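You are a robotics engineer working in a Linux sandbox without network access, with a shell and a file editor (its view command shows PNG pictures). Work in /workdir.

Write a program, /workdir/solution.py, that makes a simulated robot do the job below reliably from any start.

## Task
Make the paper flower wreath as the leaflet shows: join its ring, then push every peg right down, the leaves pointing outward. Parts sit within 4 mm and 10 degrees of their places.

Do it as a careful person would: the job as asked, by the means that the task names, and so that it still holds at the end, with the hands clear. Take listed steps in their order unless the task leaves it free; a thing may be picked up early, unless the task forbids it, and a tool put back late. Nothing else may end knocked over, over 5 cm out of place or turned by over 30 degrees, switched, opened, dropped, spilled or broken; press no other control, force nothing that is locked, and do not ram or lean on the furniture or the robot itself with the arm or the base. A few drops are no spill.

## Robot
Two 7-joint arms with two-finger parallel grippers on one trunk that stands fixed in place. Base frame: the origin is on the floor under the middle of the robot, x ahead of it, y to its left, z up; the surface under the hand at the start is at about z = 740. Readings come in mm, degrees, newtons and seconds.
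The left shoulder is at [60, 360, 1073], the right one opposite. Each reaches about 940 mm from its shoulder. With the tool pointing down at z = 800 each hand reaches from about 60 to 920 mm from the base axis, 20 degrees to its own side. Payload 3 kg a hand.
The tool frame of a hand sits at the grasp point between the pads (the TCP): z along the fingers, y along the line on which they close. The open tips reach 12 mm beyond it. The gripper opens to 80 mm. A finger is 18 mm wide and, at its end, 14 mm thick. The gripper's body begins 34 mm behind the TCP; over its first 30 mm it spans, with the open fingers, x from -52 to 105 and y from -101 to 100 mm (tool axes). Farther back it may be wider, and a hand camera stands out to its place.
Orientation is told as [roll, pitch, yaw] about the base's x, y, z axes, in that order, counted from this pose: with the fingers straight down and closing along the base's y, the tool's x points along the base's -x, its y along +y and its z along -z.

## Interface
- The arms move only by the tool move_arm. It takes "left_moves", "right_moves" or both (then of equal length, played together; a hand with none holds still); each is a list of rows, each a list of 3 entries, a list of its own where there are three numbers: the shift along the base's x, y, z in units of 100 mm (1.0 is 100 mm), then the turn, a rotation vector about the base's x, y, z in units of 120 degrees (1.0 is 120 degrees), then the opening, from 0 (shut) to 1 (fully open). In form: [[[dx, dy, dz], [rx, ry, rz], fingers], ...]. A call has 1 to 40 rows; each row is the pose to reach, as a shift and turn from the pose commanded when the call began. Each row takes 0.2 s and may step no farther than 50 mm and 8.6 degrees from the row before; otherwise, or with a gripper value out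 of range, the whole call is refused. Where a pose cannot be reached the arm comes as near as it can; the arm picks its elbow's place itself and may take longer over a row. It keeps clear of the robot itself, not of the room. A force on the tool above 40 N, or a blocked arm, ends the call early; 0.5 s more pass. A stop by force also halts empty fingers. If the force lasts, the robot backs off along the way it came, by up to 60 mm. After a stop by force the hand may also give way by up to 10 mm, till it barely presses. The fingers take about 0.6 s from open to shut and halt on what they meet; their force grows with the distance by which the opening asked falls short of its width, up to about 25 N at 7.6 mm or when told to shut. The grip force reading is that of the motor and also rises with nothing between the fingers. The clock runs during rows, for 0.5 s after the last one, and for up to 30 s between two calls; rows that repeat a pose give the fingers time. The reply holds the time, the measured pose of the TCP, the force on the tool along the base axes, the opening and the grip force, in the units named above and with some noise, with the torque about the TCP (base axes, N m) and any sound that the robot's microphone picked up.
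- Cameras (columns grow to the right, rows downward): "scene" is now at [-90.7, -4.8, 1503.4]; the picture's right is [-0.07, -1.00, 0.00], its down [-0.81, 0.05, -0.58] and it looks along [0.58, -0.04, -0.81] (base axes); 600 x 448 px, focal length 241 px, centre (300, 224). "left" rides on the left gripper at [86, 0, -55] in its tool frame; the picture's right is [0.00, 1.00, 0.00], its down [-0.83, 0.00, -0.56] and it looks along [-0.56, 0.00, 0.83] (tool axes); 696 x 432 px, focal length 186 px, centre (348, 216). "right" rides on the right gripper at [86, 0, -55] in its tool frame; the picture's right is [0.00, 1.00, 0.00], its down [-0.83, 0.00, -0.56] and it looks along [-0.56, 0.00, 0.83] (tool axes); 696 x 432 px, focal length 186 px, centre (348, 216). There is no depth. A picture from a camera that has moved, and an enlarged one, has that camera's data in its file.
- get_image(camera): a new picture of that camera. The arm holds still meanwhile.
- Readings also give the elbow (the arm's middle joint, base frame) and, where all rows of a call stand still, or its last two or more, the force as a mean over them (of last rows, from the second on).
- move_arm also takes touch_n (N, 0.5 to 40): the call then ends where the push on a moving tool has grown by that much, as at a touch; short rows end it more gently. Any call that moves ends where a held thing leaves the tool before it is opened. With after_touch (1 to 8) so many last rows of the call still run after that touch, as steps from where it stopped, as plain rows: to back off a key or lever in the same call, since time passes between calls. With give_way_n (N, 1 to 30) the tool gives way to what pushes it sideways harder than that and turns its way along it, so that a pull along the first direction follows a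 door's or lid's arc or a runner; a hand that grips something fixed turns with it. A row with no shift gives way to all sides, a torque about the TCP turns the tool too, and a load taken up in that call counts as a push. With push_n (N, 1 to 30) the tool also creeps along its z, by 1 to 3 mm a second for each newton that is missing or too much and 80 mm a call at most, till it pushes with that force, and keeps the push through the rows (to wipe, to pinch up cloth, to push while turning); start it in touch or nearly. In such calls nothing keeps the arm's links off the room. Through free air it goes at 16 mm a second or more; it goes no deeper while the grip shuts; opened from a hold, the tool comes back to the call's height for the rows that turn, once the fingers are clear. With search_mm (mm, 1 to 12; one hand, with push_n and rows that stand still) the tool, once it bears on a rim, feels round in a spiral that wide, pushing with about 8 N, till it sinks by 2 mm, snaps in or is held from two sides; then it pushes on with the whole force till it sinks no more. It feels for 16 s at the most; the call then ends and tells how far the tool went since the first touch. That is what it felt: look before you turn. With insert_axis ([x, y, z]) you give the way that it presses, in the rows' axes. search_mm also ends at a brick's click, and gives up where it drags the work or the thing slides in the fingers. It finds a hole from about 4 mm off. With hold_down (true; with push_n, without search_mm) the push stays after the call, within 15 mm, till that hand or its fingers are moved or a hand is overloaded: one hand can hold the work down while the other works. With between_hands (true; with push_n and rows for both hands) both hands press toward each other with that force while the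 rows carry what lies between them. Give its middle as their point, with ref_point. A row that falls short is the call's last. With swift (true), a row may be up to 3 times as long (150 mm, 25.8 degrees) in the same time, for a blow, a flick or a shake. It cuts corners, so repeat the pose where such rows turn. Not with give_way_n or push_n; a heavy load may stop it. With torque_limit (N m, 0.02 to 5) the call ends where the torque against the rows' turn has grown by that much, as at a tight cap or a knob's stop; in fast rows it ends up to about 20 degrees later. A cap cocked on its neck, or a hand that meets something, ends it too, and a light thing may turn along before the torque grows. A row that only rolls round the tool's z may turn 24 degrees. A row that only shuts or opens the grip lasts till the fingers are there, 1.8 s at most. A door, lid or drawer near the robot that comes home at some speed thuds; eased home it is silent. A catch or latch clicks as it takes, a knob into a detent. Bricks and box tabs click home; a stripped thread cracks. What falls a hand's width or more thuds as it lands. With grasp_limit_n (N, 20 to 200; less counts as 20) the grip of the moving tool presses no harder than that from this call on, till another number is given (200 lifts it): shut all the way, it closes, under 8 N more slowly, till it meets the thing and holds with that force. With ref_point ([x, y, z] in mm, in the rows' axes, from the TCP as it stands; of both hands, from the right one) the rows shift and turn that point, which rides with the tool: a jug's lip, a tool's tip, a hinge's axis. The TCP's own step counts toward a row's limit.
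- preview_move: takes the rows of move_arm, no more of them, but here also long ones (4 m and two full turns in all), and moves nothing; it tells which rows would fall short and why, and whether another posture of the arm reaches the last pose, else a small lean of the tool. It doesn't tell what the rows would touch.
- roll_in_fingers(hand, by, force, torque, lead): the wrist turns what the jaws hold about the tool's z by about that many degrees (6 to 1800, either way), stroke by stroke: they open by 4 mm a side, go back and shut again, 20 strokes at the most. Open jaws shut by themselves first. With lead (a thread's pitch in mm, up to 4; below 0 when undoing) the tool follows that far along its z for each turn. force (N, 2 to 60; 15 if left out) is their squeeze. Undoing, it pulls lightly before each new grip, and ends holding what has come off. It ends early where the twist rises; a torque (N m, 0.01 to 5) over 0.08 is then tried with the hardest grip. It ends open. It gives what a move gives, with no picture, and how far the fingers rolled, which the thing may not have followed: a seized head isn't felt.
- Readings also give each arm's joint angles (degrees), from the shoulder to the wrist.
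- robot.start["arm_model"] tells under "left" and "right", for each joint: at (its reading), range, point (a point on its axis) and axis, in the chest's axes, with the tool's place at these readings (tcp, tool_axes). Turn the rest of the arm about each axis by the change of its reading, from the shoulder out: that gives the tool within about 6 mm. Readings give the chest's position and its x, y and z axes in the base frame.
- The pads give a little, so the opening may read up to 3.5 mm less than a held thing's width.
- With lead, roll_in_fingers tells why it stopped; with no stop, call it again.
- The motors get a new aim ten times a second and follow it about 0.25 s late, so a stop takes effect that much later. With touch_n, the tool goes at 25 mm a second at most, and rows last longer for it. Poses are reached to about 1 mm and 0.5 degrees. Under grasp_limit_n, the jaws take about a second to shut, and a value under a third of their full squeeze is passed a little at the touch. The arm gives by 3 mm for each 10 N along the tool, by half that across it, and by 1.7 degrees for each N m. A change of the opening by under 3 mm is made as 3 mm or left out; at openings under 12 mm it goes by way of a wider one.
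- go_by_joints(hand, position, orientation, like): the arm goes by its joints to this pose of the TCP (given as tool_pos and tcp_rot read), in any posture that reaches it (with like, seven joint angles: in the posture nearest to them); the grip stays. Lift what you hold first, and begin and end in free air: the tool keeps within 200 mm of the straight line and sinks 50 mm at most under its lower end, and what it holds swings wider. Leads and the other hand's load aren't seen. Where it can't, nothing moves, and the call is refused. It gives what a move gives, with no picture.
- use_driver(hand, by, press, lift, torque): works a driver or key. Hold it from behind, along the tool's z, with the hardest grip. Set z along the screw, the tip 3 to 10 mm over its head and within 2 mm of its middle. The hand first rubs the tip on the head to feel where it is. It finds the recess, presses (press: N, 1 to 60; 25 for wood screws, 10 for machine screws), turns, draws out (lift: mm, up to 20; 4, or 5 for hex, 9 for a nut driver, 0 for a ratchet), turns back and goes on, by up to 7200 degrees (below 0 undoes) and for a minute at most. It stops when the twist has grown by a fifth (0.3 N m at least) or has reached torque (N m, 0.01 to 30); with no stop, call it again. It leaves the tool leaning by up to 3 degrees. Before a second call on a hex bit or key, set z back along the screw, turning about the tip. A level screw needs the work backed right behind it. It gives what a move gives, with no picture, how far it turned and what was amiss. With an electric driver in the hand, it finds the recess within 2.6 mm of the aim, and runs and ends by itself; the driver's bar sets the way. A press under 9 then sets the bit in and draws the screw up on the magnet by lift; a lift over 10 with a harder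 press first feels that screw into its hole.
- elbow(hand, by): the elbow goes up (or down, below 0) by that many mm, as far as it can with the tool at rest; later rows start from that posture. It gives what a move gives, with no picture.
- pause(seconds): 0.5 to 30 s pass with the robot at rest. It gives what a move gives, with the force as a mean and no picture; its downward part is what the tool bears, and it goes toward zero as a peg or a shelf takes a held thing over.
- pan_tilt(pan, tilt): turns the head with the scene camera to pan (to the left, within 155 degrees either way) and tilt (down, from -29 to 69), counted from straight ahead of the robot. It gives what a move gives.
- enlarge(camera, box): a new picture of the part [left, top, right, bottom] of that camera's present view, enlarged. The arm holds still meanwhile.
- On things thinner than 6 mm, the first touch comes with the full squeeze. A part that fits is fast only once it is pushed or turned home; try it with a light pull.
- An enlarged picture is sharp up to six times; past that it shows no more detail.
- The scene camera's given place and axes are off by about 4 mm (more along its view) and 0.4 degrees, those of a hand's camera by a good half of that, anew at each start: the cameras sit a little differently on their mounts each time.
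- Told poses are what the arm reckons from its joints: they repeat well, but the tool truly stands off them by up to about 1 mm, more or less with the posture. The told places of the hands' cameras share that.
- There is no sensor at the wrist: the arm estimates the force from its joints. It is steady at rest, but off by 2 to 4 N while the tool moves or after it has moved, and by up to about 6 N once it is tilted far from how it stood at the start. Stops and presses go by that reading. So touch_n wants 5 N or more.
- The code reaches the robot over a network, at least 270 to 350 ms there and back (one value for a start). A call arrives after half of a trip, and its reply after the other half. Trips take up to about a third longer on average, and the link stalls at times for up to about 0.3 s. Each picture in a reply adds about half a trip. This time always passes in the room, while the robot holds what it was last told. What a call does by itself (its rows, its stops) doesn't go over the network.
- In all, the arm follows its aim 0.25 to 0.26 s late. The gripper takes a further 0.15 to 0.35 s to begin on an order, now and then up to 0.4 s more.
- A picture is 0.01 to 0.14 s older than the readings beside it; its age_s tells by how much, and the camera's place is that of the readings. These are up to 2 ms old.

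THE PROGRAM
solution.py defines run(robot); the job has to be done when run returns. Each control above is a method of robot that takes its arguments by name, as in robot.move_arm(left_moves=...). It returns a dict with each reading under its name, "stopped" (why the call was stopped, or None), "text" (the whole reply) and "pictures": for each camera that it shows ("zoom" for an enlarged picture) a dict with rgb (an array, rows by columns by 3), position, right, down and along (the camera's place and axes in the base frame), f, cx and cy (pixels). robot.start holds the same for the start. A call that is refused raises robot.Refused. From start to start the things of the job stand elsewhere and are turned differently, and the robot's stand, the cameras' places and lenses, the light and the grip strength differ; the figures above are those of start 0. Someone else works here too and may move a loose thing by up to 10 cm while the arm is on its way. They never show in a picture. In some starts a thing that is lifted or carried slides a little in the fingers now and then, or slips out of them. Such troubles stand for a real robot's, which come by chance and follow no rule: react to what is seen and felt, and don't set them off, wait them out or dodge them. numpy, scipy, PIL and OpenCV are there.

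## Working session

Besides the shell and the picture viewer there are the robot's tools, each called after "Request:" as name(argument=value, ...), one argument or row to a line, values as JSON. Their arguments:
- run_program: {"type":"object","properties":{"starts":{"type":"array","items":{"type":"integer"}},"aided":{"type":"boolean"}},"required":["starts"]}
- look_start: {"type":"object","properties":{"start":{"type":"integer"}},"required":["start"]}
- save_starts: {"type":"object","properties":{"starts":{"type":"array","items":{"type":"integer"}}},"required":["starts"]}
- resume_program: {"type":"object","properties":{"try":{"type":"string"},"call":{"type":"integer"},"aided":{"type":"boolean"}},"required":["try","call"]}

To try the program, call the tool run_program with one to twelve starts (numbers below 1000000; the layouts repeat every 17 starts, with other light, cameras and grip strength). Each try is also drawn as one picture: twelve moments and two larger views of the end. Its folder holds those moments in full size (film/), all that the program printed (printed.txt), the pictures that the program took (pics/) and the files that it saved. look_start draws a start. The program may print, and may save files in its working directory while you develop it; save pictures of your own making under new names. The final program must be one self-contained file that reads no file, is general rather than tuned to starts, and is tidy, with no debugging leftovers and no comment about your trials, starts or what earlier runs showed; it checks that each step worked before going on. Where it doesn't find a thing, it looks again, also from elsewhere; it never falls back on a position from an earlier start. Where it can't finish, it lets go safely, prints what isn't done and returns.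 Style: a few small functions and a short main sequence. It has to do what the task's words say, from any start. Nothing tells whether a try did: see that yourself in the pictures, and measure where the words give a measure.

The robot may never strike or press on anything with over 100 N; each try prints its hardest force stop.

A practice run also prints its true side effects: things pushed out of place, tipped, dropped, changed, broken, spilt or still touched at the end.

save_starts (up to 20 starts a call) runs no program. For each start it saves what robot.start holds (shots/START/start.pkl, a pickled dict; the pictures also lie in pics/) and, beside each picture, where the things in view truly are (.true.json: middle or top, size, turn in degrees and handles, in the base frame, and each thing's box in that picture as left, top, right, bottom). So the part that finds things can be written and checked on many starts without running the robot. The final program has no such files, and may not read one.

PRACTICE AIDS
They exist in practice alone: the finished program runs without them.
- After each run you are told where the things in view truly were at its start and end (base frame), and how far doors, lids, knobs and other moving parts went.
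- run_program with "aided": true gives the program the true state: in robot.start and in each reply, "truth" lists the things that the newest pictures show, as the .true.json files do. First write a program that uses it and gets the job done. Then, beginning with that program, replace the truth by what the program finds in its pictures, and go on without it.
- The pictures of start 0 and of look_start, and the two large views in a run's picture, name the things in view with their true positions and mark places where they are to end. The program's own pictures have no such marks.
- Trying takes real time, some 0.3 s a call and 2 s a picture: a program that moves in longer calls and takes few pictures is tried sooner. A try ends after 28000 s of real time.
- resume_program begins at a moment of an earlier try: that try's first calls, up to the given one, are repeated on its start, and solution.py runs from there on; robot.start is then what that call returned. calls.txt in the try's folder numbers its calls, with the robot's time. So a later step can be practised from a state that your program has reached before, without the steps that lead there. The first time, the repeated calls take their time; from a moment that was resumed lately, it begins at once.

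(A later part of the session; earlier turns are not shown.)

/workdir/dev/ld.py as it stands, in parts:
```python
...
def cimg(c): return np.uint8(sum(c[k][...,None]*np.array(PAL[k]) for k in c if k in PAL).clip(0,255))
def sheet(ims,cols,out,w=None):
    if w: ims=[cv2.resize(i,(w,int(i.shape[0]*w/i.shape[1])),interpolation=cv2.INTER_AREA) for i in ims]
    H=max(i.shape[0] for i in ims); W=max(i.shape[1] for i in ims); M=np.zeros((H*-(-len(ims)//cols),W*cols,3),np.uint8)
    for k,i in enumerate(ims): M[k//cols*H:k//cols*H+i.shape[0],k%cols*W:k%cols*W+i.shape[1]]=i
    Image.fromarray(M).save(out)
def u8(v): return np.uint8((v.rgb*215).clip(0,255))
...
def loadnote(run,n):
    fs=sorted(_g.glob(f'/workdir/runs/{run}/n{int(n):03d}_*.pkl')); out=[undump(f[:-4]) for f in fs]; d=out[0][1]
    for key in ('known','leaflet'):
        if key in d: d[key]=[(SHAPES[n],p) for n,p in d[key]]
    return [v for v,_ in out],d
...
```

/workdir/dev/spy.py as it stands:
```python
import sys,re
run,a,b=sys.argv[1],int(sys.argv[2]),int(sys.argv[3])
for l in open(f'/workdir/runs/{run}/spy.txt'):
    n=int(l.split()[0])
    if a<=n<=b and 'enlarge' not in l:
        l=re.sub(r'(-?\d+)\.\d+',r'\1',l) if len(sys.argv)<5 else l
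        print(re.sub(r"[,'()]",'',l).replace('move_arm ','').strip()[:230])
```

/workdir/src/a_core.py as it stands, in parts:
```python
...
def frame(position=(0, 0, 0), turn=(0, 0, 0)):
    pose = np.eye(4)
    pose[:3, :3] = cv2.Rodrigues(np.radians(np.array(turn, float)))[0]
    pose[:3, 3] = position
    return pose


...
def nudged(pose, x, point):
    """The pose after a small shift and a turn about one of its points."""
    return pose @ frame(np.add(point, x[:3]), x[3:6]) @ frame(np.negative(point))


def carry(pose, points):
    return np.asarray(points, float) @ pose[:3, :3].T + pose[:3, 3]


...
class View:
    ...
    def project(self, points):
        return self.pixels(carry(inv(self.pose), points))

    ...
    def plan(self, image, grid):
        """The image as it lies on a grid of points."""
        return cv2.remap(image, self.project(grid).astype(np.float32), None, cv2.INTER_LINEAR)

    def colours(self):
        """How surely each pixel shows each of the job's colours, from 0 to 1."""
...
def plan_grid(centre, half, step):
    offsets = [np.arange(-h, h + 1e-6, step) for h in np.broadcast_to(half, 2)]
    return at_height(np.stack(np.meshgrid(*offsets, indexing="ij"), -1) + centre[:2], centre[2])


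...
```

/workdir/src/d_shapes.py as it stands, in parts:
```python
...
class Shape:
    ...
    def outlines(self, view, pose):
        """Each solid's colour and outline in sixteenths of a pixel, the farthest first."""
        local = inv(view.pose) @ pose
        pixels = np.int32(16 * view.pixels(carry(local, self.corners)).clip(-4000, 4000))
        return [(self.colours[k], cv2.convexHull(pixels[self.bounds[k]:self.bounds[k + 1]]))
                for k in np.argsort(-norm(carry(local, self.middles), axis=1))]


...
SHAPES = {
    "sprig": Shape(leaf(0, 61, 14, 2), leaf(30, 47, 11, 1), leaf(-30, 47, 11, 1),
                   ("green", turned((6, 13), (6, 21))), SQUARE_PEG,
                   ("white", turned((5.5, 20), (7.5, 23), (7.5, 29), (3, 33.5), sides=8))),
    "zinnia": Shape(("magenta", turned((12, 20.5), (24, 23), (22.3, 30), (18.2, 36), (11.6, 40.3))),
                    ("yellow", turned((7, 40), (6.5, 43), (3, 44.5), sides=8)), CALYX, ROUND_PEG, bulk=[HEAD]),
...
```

```bash
cd /workdir; grep -E " (tap (9.5|4.5|8) |held|hole|grasp|check|SETBACK)" runs/021_start3/log.txt | cut -c1-150 | sed -n 1,42p; echo; grep -E " (tap (9.5|4.5|8) |held|hole|grasp|check|SETBACK)" runs/021_start6/log.txt | cut -c1-150 | sed -n 1,60p
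```

```text
5 c36 grasp 0.01 [392.42 141.68 781.51  45.     0.    -0.  ] [ 0.  0. 33.  0. -0. 45.] 46
12 c63 grasp 0.01 [417.22  27.37 782.71  -0.     0.    -0.  ] [ 0.  0. 33.  0. -0.  0.] 46
46 c211 grasp 3.45 [ 590.59 -181.63  777.77  -11.15    0.17   -2.12] [ 0.  0. 29.  0. -0. -0.] 14
49 c225 held sprig 486.76 [-0.98  0.1   1.04  0.86 -0.8   0.33  1.36]
51 c230 hole 0.49 [-0.4 -0.4  0. ]
52 c234 tap 9.5 6.88 [-0.11 -0.6 ] [-1.0, -1.1, 2.5]
53 c235 tap 4.5 11.68 [ 0.09 -0.5 ] [-0.8, -1.1, 2.1]
54 c236 tap 8 12.38 [0.93 0.3 ] [-3.6, -4.6, 16.3]
57 c245 check [ 1.33  2.2   1.3   3.74  1.05 -1.49]
60 c259 grasp 4.31 [683.32 206.41 769.96 -65.47  -2.53  -2.82] [ -0.  -0.  29.   0.  -0. 180.] 14
63 c276 held sprig 380.74 [-0.98 -0.51  0.14 -0.23 -0.24  0.26 -0.77]
65 c280 hole 0.49 [-0.6 -0.4  0. ]
66 c287 tap 9.5 0.1 [ 1.28 -0.6 ] [-2.3, 2.6, 17.4]
67 c292 tap 9.5 6.6 [1.89 0.3 ] [0.4, -0.9, 3.0]
68 c293 tap 4.5 10.1 [ 1.92 -0.24] [-1.3, -0.8, 6.6]
69 c294 tap 8 12.5 [ 1.89 -0.4 ] [-6.7, 3.2, 19.6]
72 c303 check [ 1.17 -0.71  1.96 -1.38  1.38 -0.15]
75 c316 grasp 5.01 [690.54 320.4  768.92  83.83 -11.08  -0.92] [-0. -0. 29.  0. -0.  0.] 14
78 c333 held sprig 497.84 [-0.16 -4.95  0.95 -0.45  1.22  0.21 -1.08]
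80 c338 hole 0.49 [-0.7  2.9  0. ]
81 c342 tap 9.5 -0.5 [ 1.15 -0.78] [-1.7, -0.4, 19.6]
82 c353 tap 9.5 -0.54 [ 2.34 -0.81] [-2.6, 1.5, 21.0]
83 c364 tap 9.5 -0.73 [1.08 0.68] [-5.7, -0.7, 21.6]
84 c370 tap 9.5 -0.54 [-0.29  0.92] [-3.6, 0.9, 21.6]
85 c380 tap 9.5 -0.62 [-1.73 -0.17] [-5.4, 2.5, 19.5]
86 c391 tap 9.5 -0.32 [-0.83 -1.47] [-4.4, 3.8, 19.9]
87 c402 tap 9.5 -0.32 [ 1.08 -1.48] [-6.2, 2.4, 20.6]
88 c413 held sprig 465.35 [ 0.39  4.9   0.37  1.02 -2.03 -7.12 -0.63]
90 c418 hole 0.48 [ 0.9 -0.9  0. ]
91 c428 tap 9.5 6.93 [-0.21 -0.47] [-1.2, -1.1, 2.9]
92 c429 tap 4.5 10.63 [-0.31 -0.47] [-0.9, -1.2, 3.9]
93 c430 tap 8 11.83 [-0.31 -0.41] [-7.0, 1.6, 21.1]
96 c440 check [ 1.1   0.04  2.3   1.8   1.3  -1.76]
99 c453 grasp 3.77 [ 684.06 -322.95  768.83  166.94    3.94   10.86] [-0. -0. 29.  0. -0. -0.] 14
102 c470 held sprig 411.26 [-0.67 -0.41  1.29 -0.26 -0.2   0.15  1.36]
104 c474 hole 0.49 [-1.4  0.2  0. ]
105 c481 tap 9.5 6.4 [-0.17  0.12] [0.4, -2.4, 1.7]
106 c482 tap 4.5 10.5 [-0.27  0.12] [-0.7, -2.4, 0.0]
107 c483 tap 8 11.9 [0.57 0.69] [-6.4, -6.4, 19.0]
110 c493 check [0.59 0.08 2.22 0.82 2.42 0.27]
113 c506 grasp 0.78 [610.12 188.82 781.82 -75.    -0.    -0.  ] [  0.   0.  33.  -0.  -0. -75.] 46
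116 c520 held zinnia 501.57 [-0.11  0.12  1.77 -0.79  2.53  0.   -0.47]

5 c35 grasp 0.01 [510.29 -60.48 781.14   0.     0.    -0.  ] [ 0.  0. 33.  0. -0.  0.] 46
12 c59 grasp 0.01 [ 621.18 -111.64  781.54    0.      0.     -0.  ] [ 0.  0. 33.  0. -0.  0.] 46
18 c87 grasp 0.01 [533.08  74.8  783.24  -0.     0.    -0.  ] [ 0.  0. 33.  0. -0.  0.] 46
41 c178 SETBACK the right hand did not get to [ 635. -108.  791.] stopped in row 4 (right hand): the held thing left the tool; the commanded pose is n
59 c250 grasp 34.46 [739.62 136.39 782.41 -21.53  16.88  15.36] [ 0.68 -0.69 32.88  9.97  9.97 -0.87] 14
61 c254 SETBACK the fingers met something beside the sprig stopped in row 7 (left hand): the force on the tool changed by as much as was asked; the co
64 c267 grasp 3.6 [ 738.41  137.69  778.62 -199.73    3.2     9.51] [  0.   0.  29.   0.  -0. 180.] 14
67 c284 held sprig 348.23 [ 0.19  0.59  0.89  1.03  0.88 -0.85 -0.26]
69 c288 hole 0.49 [-0.4 -0.2  0. ]
70 c294 tap 9.5 -0.99 [ 0.67 -0.03] [-4.4, 2.2, 10.0]
71 c305 tap 9.5 6.2 [1.67 0.57] [-2.2, 0.3, 1.1]
72 c306 tap 4.5 10.0 [1.27 0.57] [-0.8, 0.7, 1.4]
73 c307 tap 8 11.3 [1.64 0.23] [-6.8, 3.5, 13.8]
76 c316 check [ 1.16 -1.52  2.12 -4.03  1.23  0.56]
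79 c329 grasp 10.0 [ 769.09 -204.71  781.66   37.49   -8.78    7.09] [ 0.  0. 33. -0. -0.  0.] 14
81 c333 SETBACK the fingers met something beside the sprig stopped in row 7 (right hand): the force on the tool changed by as much as was asked; the c
84 c348 grasp 6.34 [ 769.25 -205.26  781.25   37.34   -7.93    7.18] [ 0.  0. 33.  0. -0.  0.] 14
87 c363 held sprig 525.89 [-0.86  1.31  1.53 -1.61  0.19 -0.44 -1.27]
89 c368 hole 0.48 [0.2 0.5 0. ]
90 c373 tap 9.5 7.62 [-0.57 -0.02] [-0.1, -0.2, -0.2]
91 c374 tap 4.5 11.02 [-0.27 -0.02] [-0.3, -0.2, 1.4]
92 c375 tap 8 11.82 [0.27 0.34] [-5.0, -2.0, 13.5]
95 c384 check [ 0.51  2.01  1.21  4.83  1.39 -0.03]
98 c397 grasp 13.16 [ 799.95 -379.66  780.29   58.18    2.88   10.74] [-0.68  0.69 32.88 -9.97 -9.97 -0.87] 14
101 c412 held sprig 554.42 [ -2.1   -0.25   1.37 -10.74  -1.45   0.76  -1.43]
103 c416 hole 0.48 [-0.9 -1.7  0. ]
104 c422 tap 9.5 -0.33 [1.89 1.76] [-1.1, -1.3, 14.3]
105 c427 tap 9.5 0.08 [2.98 0.69] [-1.1, -0.4, 13.2]
106 c432 tap 9.5 0.29 [2.41 2.47] [-1.3, -0.1, 13.9]
107 c443 tap 9.5 0.28 [0.02 2.99] [-0.4, 0.4, 13.5]
108 c448 tap 9.5 0.37 [-0.49  0.63] [-1.3, -0.4, 12.9]
109 c453 tap 9.5 0.58 [-0.03 -1.51] [-1.9, -0.8, 12.9]
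110 c460 tap 9.5 0.67 [ 2.26 -0.41] [-1.9, 0.5, 12.5]
111 c471 held sprig 525.54 [  5.77  -1.69   1.1   -0.03 -19.17   8.11  -0.7 ]
113 c475 hole 0.47 [0.6 0.6 0. ]
114 c487 tap 9.5 0.01 [0.55 0.34] [-2.7, -2.2, 15.4]
115 c494 tap 9.5 -0.06 [2.15 0.48] [-4.0, -2.4, 14.3]
116 c499 tap 9.5 -0.06 [1.1  1.85] [-5.2, -3.1, 15.6]
117 c505 tap 9.5 6.44 [-0.97  0.75] [-0.3, 0.4, 0.5]
118 c506 tap 4.5 10.74 [-0.67  0.85] [0.4, 0.0, 1.6]
119 c507 tap 8 13.04 [-0.16  1.49] [-0.4, -3.5, 13.6]
122 c518 check [ 0.88 -1.07  2.19  0.4   2.6   1.38]
125 c531 grasp 9.47 [770.9  345.42 780.71  89.58   0.73  -2.61] [  0.   0.  29.   0.   0. 180.] 14
128 c549 held sprig 434.35 [-1.37 -0.16 -1.08 -0.29 -3.03 -5.03 -0.43]
130 c553 hole 0.49 [ 0.1 -0.4  0. ]
131 c557 tap 9.5 6.35 [0.2  0.16] [-2.8, -1.1, -0.3]
132 c558 tap 4.5 8.95 [ 0.4  -0.04] [-3.4, -0.3, 3.1]
133 c559 tap 8 12.94 [ 1.59 -0.92] [-3.2, -0.6, 11.1]
136 c568 check [ 1.41 -0.25  3.15 -0.35  0.08 -3.27]
137 c568 SETBACK the sprig does not sit right None
141 c581 grasp 4.1 [588.4   40.63 785.84 -48.68  -0.37   0.66] [  0.   0.  29.   0.   0. 180.] 14
144 c595 held sprig 355.69 [-1.23 -0.56 -1.17  0.56 -2.35 -0.21 -0.22]
146 c599 hole 0.49 [-0.3  0.3  0. ]
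147 c611 tap 9.5 4.37 [0.15 0.17] [-1.9, 0.4, 4.0]
148 c612 tap 4.5 6.97 [ 0.55 -0.03] [-2.8, 0.4, 7.4]
149 c623 tap 9.5 5.79 [ 1.18 -0.53] [-2.6, 0.0, -0.6]
150 c624 tap 4.5 8.49 [ 1.48 -0.73] [-3.3, 1.4, 5.7]
151 c625 tap 8 11.78 [ 2.65 -1.78] [-3.3, 1.4, 13.6]
154 c634 check [ 1.45 -0.91  3.52 -0.9   0.01 -4.54]
155 c634 SETBACK the sprig does not sit right None
```

```bash
cd /workdir; cat dev/ld.py; grep -n " held " runs/021_start4/log.txt | head -3
cat > dev/show4.py <<'E'
import sys; A=sys.argv[1:]
exec(open('/workdir/dev/ld.py').read())
ims=[]; cls='-c' in A; A=[a for a in A if a!='-c']
for a in A:
    if 'start' in a: run=a; continue
    V,d=loadnote(run,a)
    for k,v in enumerate(V):
        P=frame((d['x'][6],0,0))@d['tools'][k]@nudged(d['held'],d['x'],(0,0,13))
        c=v.project(carry(P,(0,0,16))); S=3; h=75
        M=np.array([[S,0,h*S-S*c[0]],[0,S,h*S-S*c[1]]])
        im=np.uint8((cv2.warpAffine(v.rgb,M,(2*h*S,2*h*S))*300).clip(0,255))
        for col,o in SHAPES[d['kind']].outlines(v,P):
            o=(o/16*S+M[:,2])*16
            cv2.polylines(im,[np.int32(o)],True,(0,255,255),1,cv2.LINE_AA,4)
        ims.append(cv2.resize(im[::-1,::-1],(300,300),interpolation=cv2.INTER_AREA))
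sheet(ims,6,'/tmp/m.png')
E
python3 dev/show4.py 021_start3 63 78 88 021_start6 67 101 021_start13 92 102 021_start4 35
```

```text
import sys; sys.path.insert(0,'/workdir')
import glob as _g
for _f in sorted(_g.glob('/workdir/src/[a-y]_*.py'))+['/workdir/src/z_dbg.py']: exec(compile(open(_f).read(),_f,'exec'))
def undump(name):
    d=pickle.load(open(name+'.pkl','rb')); v=View.__new__(View); vars(v).update(d.pop('view'))
    v.rgb=np.float32(Image.open(name+'.jpg'))/215; return v,d
def draw_arcs(v,poses,out,tabs=None,dz=(0,)):
    im=np.uint8((v.rgb*215).clip(0,255)).copy(); im=cv2.resize(im,None,fx=2,fy=2)
    for k,T in enumerate(poses):
        for z in dz:
            for l in arc_outline(bool(tabs and tabs[k])): cv2.polylines(im,[np.int32((v.project(carry(T,at_height(l,z)))*2+.5)*16)],True,[(255,0,0),(0,0,255),(255,255,0),(255,0,255)][k%4],1,cv2.LINE_AA,4)
    Image.fromarray(im).save(out)
PAL=dict(green=(0,200,0),yellow=(255,230,0),wood=(200,120,60),magenta=(255,0,255),red=(255,0,0),mat=(0,70,110),white=(255,255,255))
def cimg(c): return np.uint8(sum(c[k][...,None]*np.array(PAL[k]) for k in c if k in PAL).clip(0,255))
def sheet(ims,cols,out,w=None):
    if w: ims=[cv2.resize(i,(w,int(i.shape[0]*w/i.shape[1])),interpolation=cv2.INTER_AREA) for i in ims]
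    H=max(i.shape[0] for i in ims); W=max(i.shape[1] for i in ims); M=np.zeros((H*-(-len(ims)//cols),W*cols,3),np.uint8)
    for k,i in enumerate(ims): M[k//cols*H:k//cols*H+i.shape[0],k%cols*W:k%cols*W+i.shape[1]]=i
    Image.fromarray(M).save(out)
def u8(v): return np.uint8((v.rgb*215).clip(0,255))
import json
def truth(s):
    T=json.load(open(_g.glob(f'/workdir/shots/{s}/pics/*scene.true.json')[0])); return T if isinstance(T,list) else T.get('things',T)
def loadnote(run,n):
    fs=sorted(_g.glob(f'/workdir/runs/{run}/n{int(n):03d}_*.pkl')); out=[undump(f[:-4]) for f in fs]; d=out[0][1]
    for key in ('known','leaflet'):
        if key in d: d[key]=[(SHAPES[n],p) for n,p in d[key]]
    return [v for v,_ in out],d
def overlay(v,shape,pose,half=None,cls=False,gain=1):
    im=cimg(v.colours()) if cls else np.uint8((v.rgb*215*gain).clip(0,255))
    im=np.ascontiguousarray(im)
    for c,o in shape.outlines(v,pose): cv2.polylines(im,[o],True,(0,255,255),1,cv2.LINE_AA,4)
    if half:
        u=v.project(carry(pose,shape.middle)); im=cv2.getRectSubPix(im,(2*half,2*half),tuple(map(float,u)))
    return im
35:35 c157 held sprig 439.94 [-0.5  -1.69 -2.6   1.08 -0.86  0.37 -0.74]
55:55 c248 held sprig 439.85 [-1.19  0.65  1.09 -0.34  1.05 -1.03  1.18]
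69:69 c301 held sprig 432.5 [-1.31  0.2  -1.97 -1.22 -1.44  0.12 -0.57]
```

View /tmp/m.png

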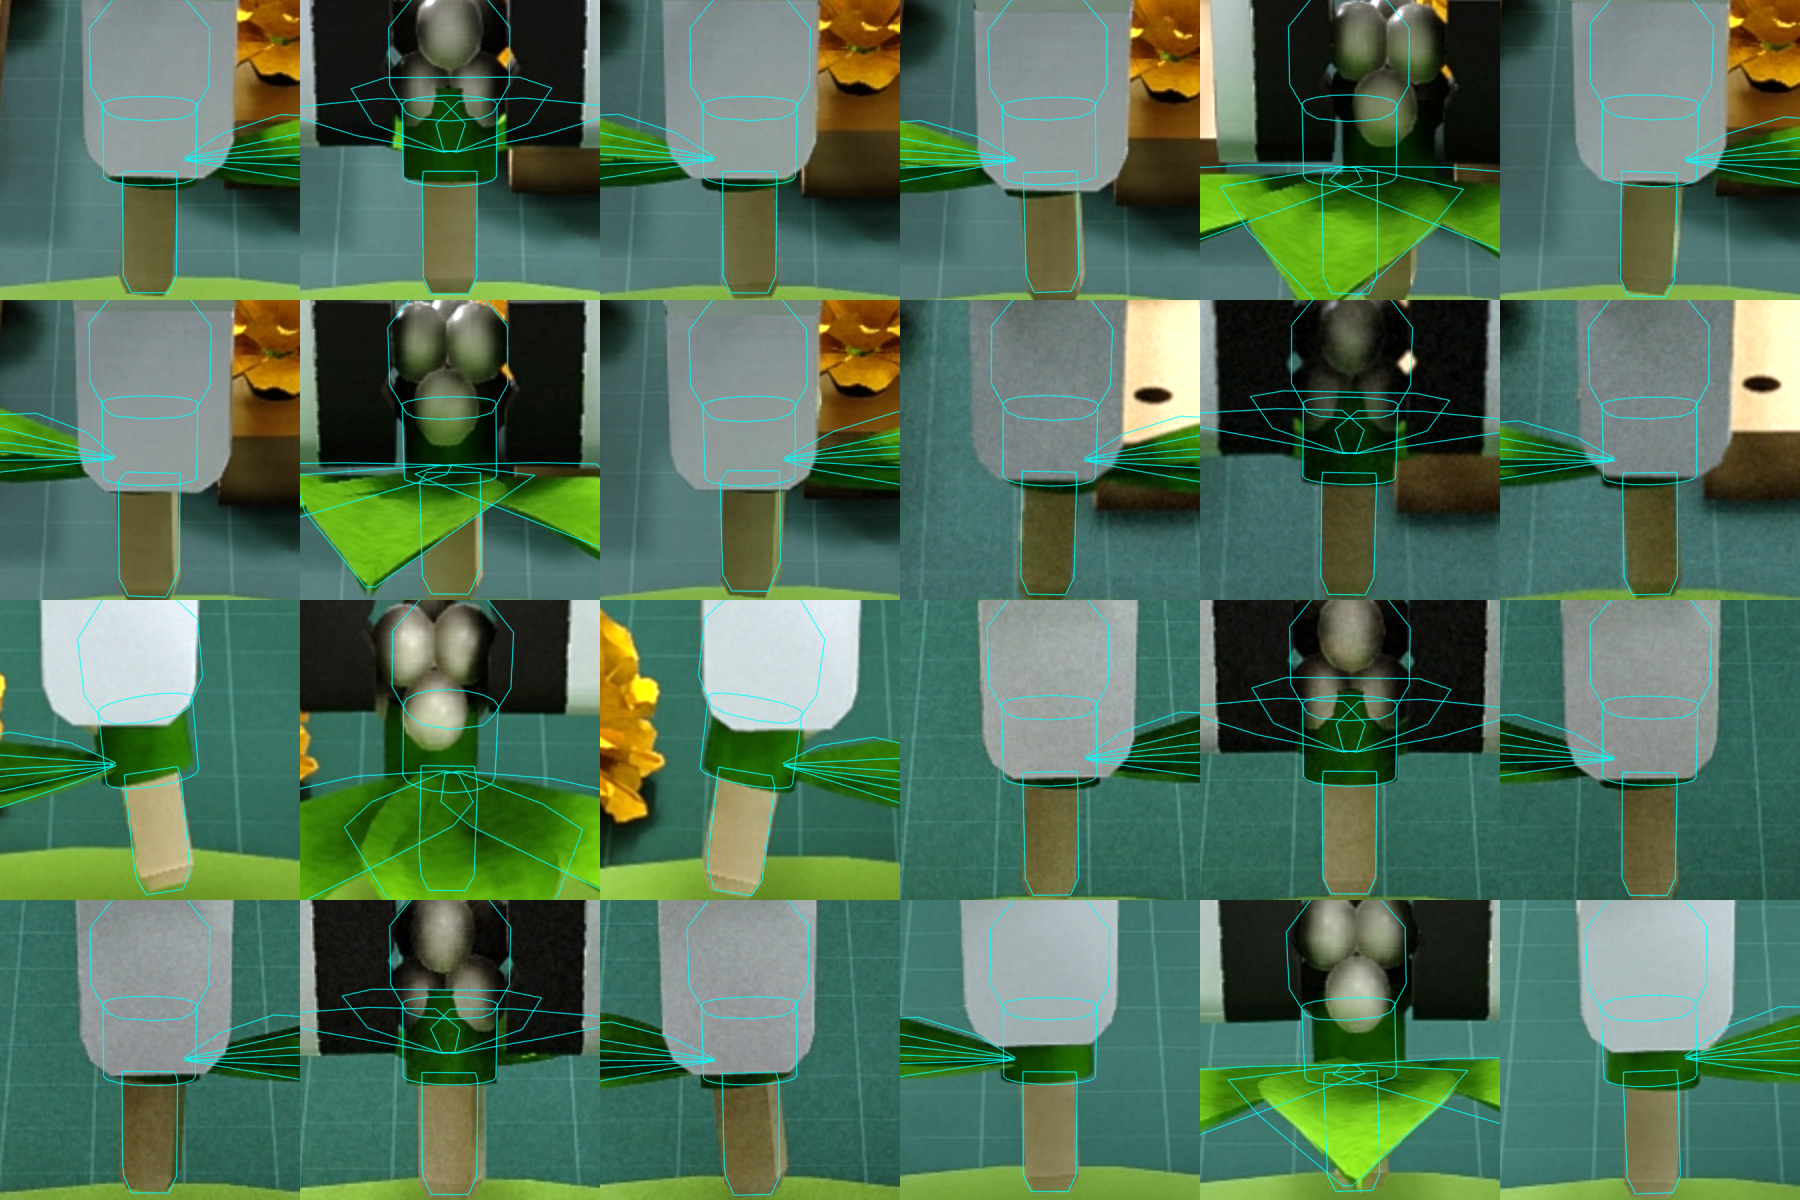

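```bash
cd /workdir; grep -c -i click runs/021_start1/spy.txt; grep -i -o -E "(sound|heard|microphone)[^|]*" runs/021_start*/spy.txt | sort | uniq -c | head; cat > /tmp/t6.py <<'E'
exec(open('/workdir/dev/ld.py').read())
V,d=loadnote('021_start13',161)
v=V[0]; L=d['layers']
im=cimg({k:np.float32(x) for k,x in L.items()})[::-1,::-1]
im=cv2.resize(im,None,fx=3,fy=3,interpolation=cv2.INTER_NEAREST)
g=plan_grid((455.21+90,-25.16,758),(306,570),1)
pl=np.uint8((v.plan(v.rgb,g)*230).clip(0,255))[::-1,::-1]
cl=cimg({k:v.plan(x,g) for k,x in v.colours().items()})[::-1,::-1]
ims=[x[150:600,50:650] for x in (im,pl,cl)]
V,d=loadnote('021_start13',48); ims.append(u8(V[0])[::-1,::-1][:450,:600])
V,d=loadnote('021_start13',46); ims+= [u8(x)[::-1,::-1][:450,:600] for x in V[:2]]
sheet(ims,3,'/tmp/m.png')
E
python3 /tmp/t6.py
```

```text
0
      1 runs/021_start9/spy.txt:heard: thud
```

View /tmp/m.png

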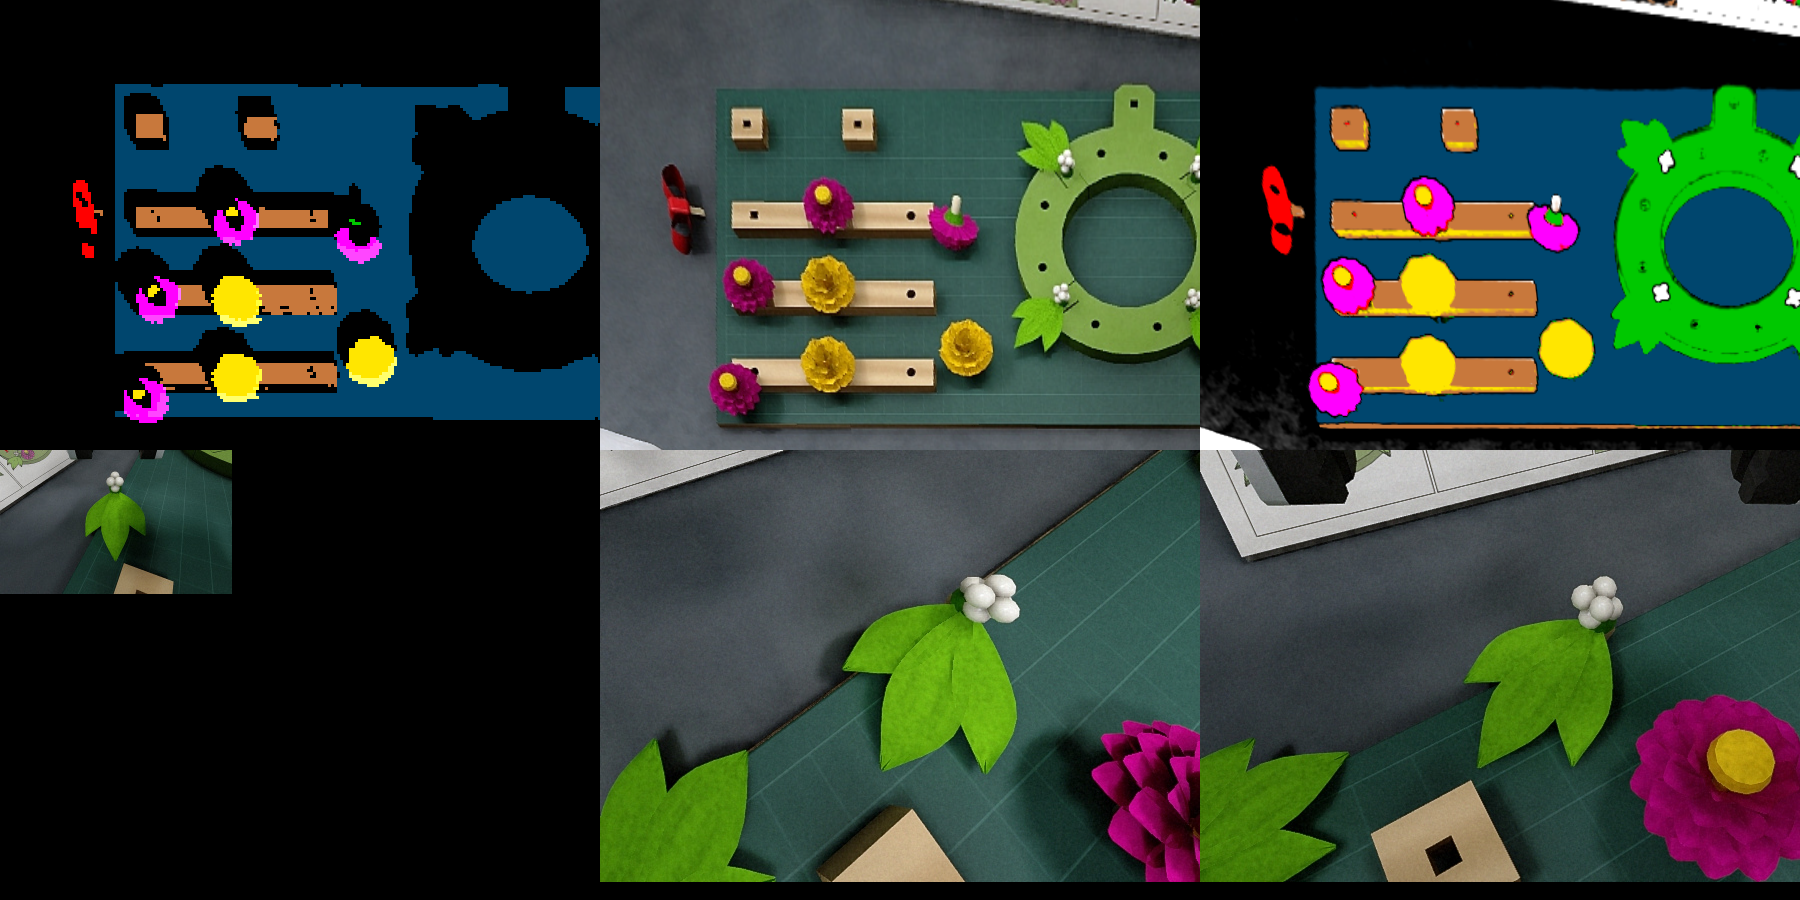

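```bash
cd /workdir; python3 dev/spy.py 021_start6 250 255 | cut -c1-230; python3 dev/spy.py 021_start6 329 334| cut -c1-230;  python3 dev/spy.py 021_start6 348 352| cut -c1-230; sed -n 56,64p runs/021_start6/log.txt | cut -c1-200;  sed -n 77,84p runs/021_start6/log.txt | cut -c1-200; python3 dev/spy.py 021_start6 172 182| cut -c1-260; echo; grep -B3 -A1 "no way to look" runs/021_start1/log.txt | cut -c1-250 | head -24
```

```text
250 preview_move None l 5 None None None None None None [] every row is in reach
251 410 l 5 [751 124 849] [10 20 -19] [-1 -2 0] 34 0 [363 241 1090] [21 72 3 33 -12 96 1]
252 412 l 2 [749 125 819] [10 20 -19] [-1 -0 0] 34 0 [364 241 1082] [21 74 3 34 -12 93 2]
254 416 l 7 [742 132 792] [10 20 -19] [-0 -2 1] 34 0 [364 245 1103] [20 70 3 45 -13 86 3] stopped in row 7 left hand: the force on the tool changed by as much as was asked; the commanded pose now lies on the rows line as far along
255 418 l 1 [742 133 793] [11 20 -19] [-1 -3 3] 44 0 [364 245 1104] [20 70 2 45 -13 86 3]
329 preview_move None r 6 None None None None None None [] every row is in reach
330 539 r 9 [773 -199 848] [-3 10 36] [1 -0 -0] 34 0 [348 -257 1189] [23 55 -14 67 4 68 -25]
331 540 r 2 [774 -198 821] [-2 10 37] [-0 -0 0] 34 0 [353 -257 1174] [22 58 -13 66 5 66 -25]
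333 544 r 7 [770 -203 790] [-2 10 37] [1 0 -0] 34 0 [357 -259 1163] [22 60 -12 67 5 63 -25] stopped in row 7 right hand: the force on the tool changed by as much as was asked; the commanded pose now lies on the rows line as far al
334 545 r 1 [770 -203 790] [-2 10 37] [1 0 -0] 44 0 [355 -259 1165] [22 59 -12 68 5 63 -25]
348 preview_move None r 3 None None None None None None [] every row is in reach
349 566 r 3 [773 -199 850] [-2 10 37] [0 0 -0] 34 0 [348 -261 1191] [22 54 -12 67 4 68 -25]
350 567 r 2 [774 -200 820] [-1 10 37] [1 -0 0] 34 0 [354 -262 1174] [21 58 -12 66 4 67 -25]
352 571 r 7 [769 -204 780] [-1 10 37] [0 -1 -0] 34 0 [358 -261 1159] [21 60 -11 67 4 62 -25]
56 c238 ring [-0.17 -0.39  0.59  0.37  0.1   0.01]
57 c242 survey 0 spr[775. 308.] spr[ 787. -184.] spr[760. 119.] spr[ 802. -346.] zin[490. 323.] zin[ 547. -178.] zin[598. 329.] zin[673. 254.] mar[ 718. -187.] mar[604. 257.] mar[745. 179.] mar[526. 2
58 c249 part left sprig 1266.19 [733.75 139.54 750.2    2.27  10.18 -19.72] 10.38
59 c250 grasp 34.46 [739.62 136.39 782.41 -21.53  16.88  15.36] [ 0.68 -0.69 32.88  9.97  9.97 -0.87] 14
60 c253 still 1397.22 [ 0.38 -0.03]
61 c254 SETBACK the fingers met something beside the sprig stopped in row 7 (left hand): the force on the tool changed by as much as was asked; the commanded pose now lies on the row's line, as far al
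62 c259 survey 0 spr[775. 308.] spr[ 787. -184.] spr[760. 119.] spr[ 802. -346.] zin[490. 323.] zin[ 550. -175.] zin[598. 329.] zin[673. 254.] mar[ 718. -187.] mar[604. 257.] mar[526. 257.] mar[745. 2
63 c266 part left sprig 1301.85 [733.62 139.3  750.07   1.53   9.96 -19.68] 10.03
64 c267 grasp 3.6 [ 738.41  137.69  778.62 -199.73    3.2     9.51] [  0.   0.  29.   0.  -0. 180.] 14
77 c321 survey 0 spr[775. 308.] spr[ 787. -184.] spr[ 802. -346.] zin[490. 323.] zin[ 550. -175.] zin[598. 329.] zin[673. 254.] mar[ 718. -187.] mar[604. 257.] mar[526. 257.] mar[745. 200.] bow[724. 3
78 c328 part right sprig 1248.79 [ 765.03 -209.74  749.3    -6.15    9.71   37.37] 11.29
79 c329 grasp 10.0 [ 769.09 -204.71  781.66   37.49   -8.78    7.09] [ 0.  0. 33. -0. -0.  0.] 14
80 c332 still 1192.47 [-0.01 -0.34]
81 c333 SETBACK the fingers met something beside the sprig stopped in row 7 (right hand): the force on the tool changed by as much as was asked; the commanded pose now lies on the row's line, as far a
82 c340 survey 0 spr[775. 308.] spr[ 784. -184.] spr[ 802. -346.] zin[490. 323.] zin[ 550. -175.] zin[598. 329.] zin[673. 254.] mar[ 691. -187.] mar[604. 257.] mar[526. 257.] mar[745. 200.] bow[724. 3
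83 c347 part right sprig 1126.68 [ 765.14 -209.8   748.82   -5.31    9.51   37.23] 10.7
84 c348 grasp 6.34 [ 769.25 -205.26  781.25   37.34   -7.93    7.18] [ 0.  0. 33.  0. -0.  0.] 14
172 284 r 4 [543 -309 850] [-0 -0 66] [0 1 -1] 53 0 [208 -330 1363] [18 13 -11 140 6 26 -66]
173 285 r 1 [542 -309 832] [0 0 67] [-0 -0 0] 53 0 [222 -325 1355] [17 16 -10 140 6 25 -66]
175 287 r 3 [530 -349 790] [-0 -0 67] [0 -0 0] 53 0 [248 -335 1338] [11 21 -8 142 11 17 -74]
176 289 r 5 [530 -349 766] [-0 -0 67] [-0 -0 0] 53 0 [266 -334 1324] [10 25 -6 141 12 14 -75]
177 291 r 1 [530 -349 766] [-0 -0 67] [-0 0 0] 46 21 [266 -333 1324] [10 25 -6 141 12 14 -75]
178 293 r 15 [531 -346 848] [-0 -0 66] [1 -1 -0] 0 7 [202 -341 1366] [13 12 -11 143 6 25 -68] stopped in row 4 right hand: the held thing left the tool; the commanded pose is now the measured one
179 294 r 1 [531 -345 848] [-0 -0 66] [0 -0 -1] 10 0 [202 -341 1366] [13 12 -11 143 6 25 -68]
180 296 r 3 [531 -346 894] [-0 -0 66] [0 0 -1] 10 0 [167 -351 1381] [14 5 -12 143 2 32 -66]
181 298 r 9 [689 -359 1079] [0 0 -0] [-0 -0 0] 10 0 [216 -344 1359] [14 14 -16 99 4 67 -3]
182 elbow 300 r 0 [689 -359 1079] [0 -0 0] [-0 -0 0] 10 0 [215 -343 1360] [14 14 -16 99 4 67 -3] right hand out of reach approached as far as the arm can: row 1

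220 c784 preview right hand would fall short: row 5 (row 5: the arm would meet the other arm; short by 47.0 mm and 3.0 degrees; another posture of the arm reaches the last pose)
221 c785 preview right hand would fall short: row 5, 6 (row 5: the arm would meet the other arm; short by 72.0 mm and 5.0 degrees; another posture of the arm reaches the last pose)
222 c786 preview right hand would fall short: row 5 (row 5: the arm would meet the other arm; short by 27.0 mm and 3.0 degrees; another posture of the arm reaches the last pose)
223 c786 SETBACK no way to look at the zinnia None
224 c789 survey 0 zin[290. 367.] mar[443. 166.] mar[350. 169.] mar[404. 262.] mar[323. 262.] bow[488. 337.]
--
234 c799 preview right hand would fall short: row 9 (row 9: the arm would meet the other arm; short by 60.0 mm and 0.0 degrees; no clear posture reaches the last pose from here)
235 c800 preview right hand would fall short: row 5, 6 (row 5: the arm would meet the other arm; short by 72.0 mm and 5.0 degrees; another posture of the arm reaches the last pose)
236 c801 preview right hand would fall short: row 5, 6 (row 5: the arm would meet the other arm; short by 47.0 mm and 1.0 degrees; another posture of the arm reaches the last pose)
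237 c801 SETBACK no way to look at the zinnia None
238 c804 survey 0 zin[290. 367.] mar[443. 166.] mar[350. 169.] mar[404. 262.] mar[323. 262.] bow[488. 337.]
--
248 c814 preview right hand would fall short: row 5, 6 (row 5: the arm would meet the other arm; short by 69.0 mm and 5.0 degrees; another posture of the arm reaches the last pose)
249 c815 preview right hand would fall short: row 5 (row 5: the arm would meet the other arm; short by 47.0 mm and 3.0 degrees; another posture of the arm reaches the last pose)
250 c816 preview right hand would fall short: row 9 (row 9: the arm would meet the other arm; short by 68.0 mm and 0.0 degrees; no clear posture reaches the last pose from here; it does with the tool turned by [26.0, 
251 c816 SETBACK no way to look at the zinnia None
252 c831 survey 0 zin[290. 367.] mar[443. 163.] mar[350. 166.] mar[401. 259.] mar[326. 262.] bow[485. 334.]
--
262 c841 preview right hand would fall short: row 5 (row 5: the arm would meet the other arm; short by 47.0 mm and 3.0 degrees; another posture of the arm reaches the last pose)
263 c842 preview right hand would fall short: row 5 (row 5: the arm would meet the other arm; short by 29.0 mm and 3.0 degrees; another posture of the arm reaches the last pose)
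264 c843 preview right hand would fall short: row 5, 6 (row 5: the arm would meet the other arm; short by 72.0 mm and 5.0 degrees; another posture of the arm reaches the last pose)
265 c843 SETBACK no way to look at the zinnia None
266 c857 survey 0 zin[290. 367.] mar[443. 163.] mar[350. 166.] mar[404. 259.] mar[326. 262.] bow[485. 334.]
--
```

```bash
cd /workdir; grep -v -E " (ends|see_arc) " runs/021_start9/log.txt | cut -c1-190 | tail -22; grep -n thud runs/021_start9/spy.txt | cut -c1-400; echo; tail -8 runs/021_start3/log.txt | cut -c1-200
```

```text
1 c14 cal left 747 [605.56  24.88 767.    -0.    -0.    -0.44] [-1.22  0.86  0.28  0.16  0.22  0.17]
2 c23 cal right 759 [604.65  24.54 769.31  -0.     0.     0.33] [ 1.45  2.97 -4.79 -0.36  0.2  -0.53]
3 c27 survey 3 spr[872. 316.] spr[ 752. -119.] spr[728. 364.] spr[ 758. -308.] zin[506. -53.] zin[626. 307.] zin[551. 382.] zin[473. 382.] mar[554. 310.] mar[476. 310.] mar[647. 157.] mar[45
4 c34 fit_ring 0 [0. 0. 0. 0.]
5 c34 part right zinnia 1618.32 [512.38 -55.03 750.75   0.     0.     0.  ] 0.0
6 c35 grasp 0.01 [512.38 -55.03 783.75   0.     0.    -0.  ] [ 0.  0. 33.  0. -0.  0.] 46
7 c38 still 271.93 [ 82.86 -17.15]
8 c38 SETBACK the zinnia has moved None
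9 c44 survey 3 spr[872. 316.] spr[ 752. -119.] spr[728. 364.] spr[ 758. -308.] zin[596. -74.] zin[626. 307.] zin[551. 382.] zin[473. 382.] mar[554. 310.] mar[476. 310.] mar[647. 157.] mar[45
10 c51 fit_ring 101 [-0.98 -0.1   0.35 -0.38]
11 c51 part right zinnia 1459.83 [609.99 -74.79 794.94 126.7  127.53  -1.58] 178.97
12 c52 grasp 47.56 [609.74 -75.19 768.95 135.74 -28.85 -28.04] [  0.     0.    26.   144.45 -59.83  52.58] 46
13 c55 still 1762.12 [-1.04 -0.04]
14 c57 gap 45.6 18.8 [ 0.15  0.53  0.99  0.07 -0.01 -0.06]
15 c59 set_down [ 676.65 -140.46  769.31] [ 677.02 -143.86  775.1   105.     33.2     8.91] 105.64
16 c69 survey 3 spr[872. 316.] spr[ 752. -119.] spr[728. 364.] spr[ 758. -308.] zin[ 653. -113.] zin[626. 307.] zin[551. 382.] zin[473. 382.] mar[554. 310.] mar[476. 310.] mar[647. 157.] mar
17 c76 fit_ring 138 [ 0.06 -0.26 -0.19 -0.49]
18 c76 part right zinnia 1436.54 [ 670.33 -115.83  794.97    1.33 -179.31    0.87] 179.12
19 c77 grasp 47.33 [ 670.02 -116.08  768.97  -89.4    39.44    1.16] [   0.      0.     26.    104.09 -104.09   37.89] 46
20 c80 still 1794.29 [ 0.12 -1.01]
21 c82 gap 46.0 19.2 [-0.55  0.27 -0.62  0.02 -0.05 -0.01]
22 c84 set_down [ 502.65 -134.46  769.31] [ 498.94 -134.19  776.83    0.      0.01  -34.37] 105.67
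37:37 move_arm 57.4 ('r', 2, [511.3, -53.6, 824.3], [-0.4, 0.1, 0.2], [1.2, 0.4, -0.5], 60.0, 0.1, [234.2, -256.0, 1328.9], [29, 24, 5, 128, -5, 29, 37]) heard: thud

163 c703 gap 45.3 19.7 [ 0.23  0.17 -0.02  0.03 -0.08 -0.21]
164 c705 set_down [ 534.85 -250.74  767.12] [ 531.88 -253.44  775.71   45.     24.23  -24.38] 105.71
165 c717 survey 0 zin[ 535. -230.] mar[529. 232.] mar[367. 166.] mar[451. 310.] mar[352. 319.] bow[382. 229.]
166 c725 part right zinnia 1527.79 [ 550.9  -235.73  792.54    1.6  -179.57    0.17] 179.56
167 c726 grasp 48.65 [ 550.71 -235.79  766.54    0.99   -0.81   40.42] [   0.    0.   26.    0. -140.    0.] 46
168 c729 still 1835.03 [-0.63 -0.24]
169 c731 gap 46.2 19.3 [-0.24  0.38 -0.02 -0.09 -0.12  0.18]
170 c733 set_down [ 474.85 -181.74  767.12] [ 474.47 -185.36  776.17   90.     34.37    0.04] 105.75
```

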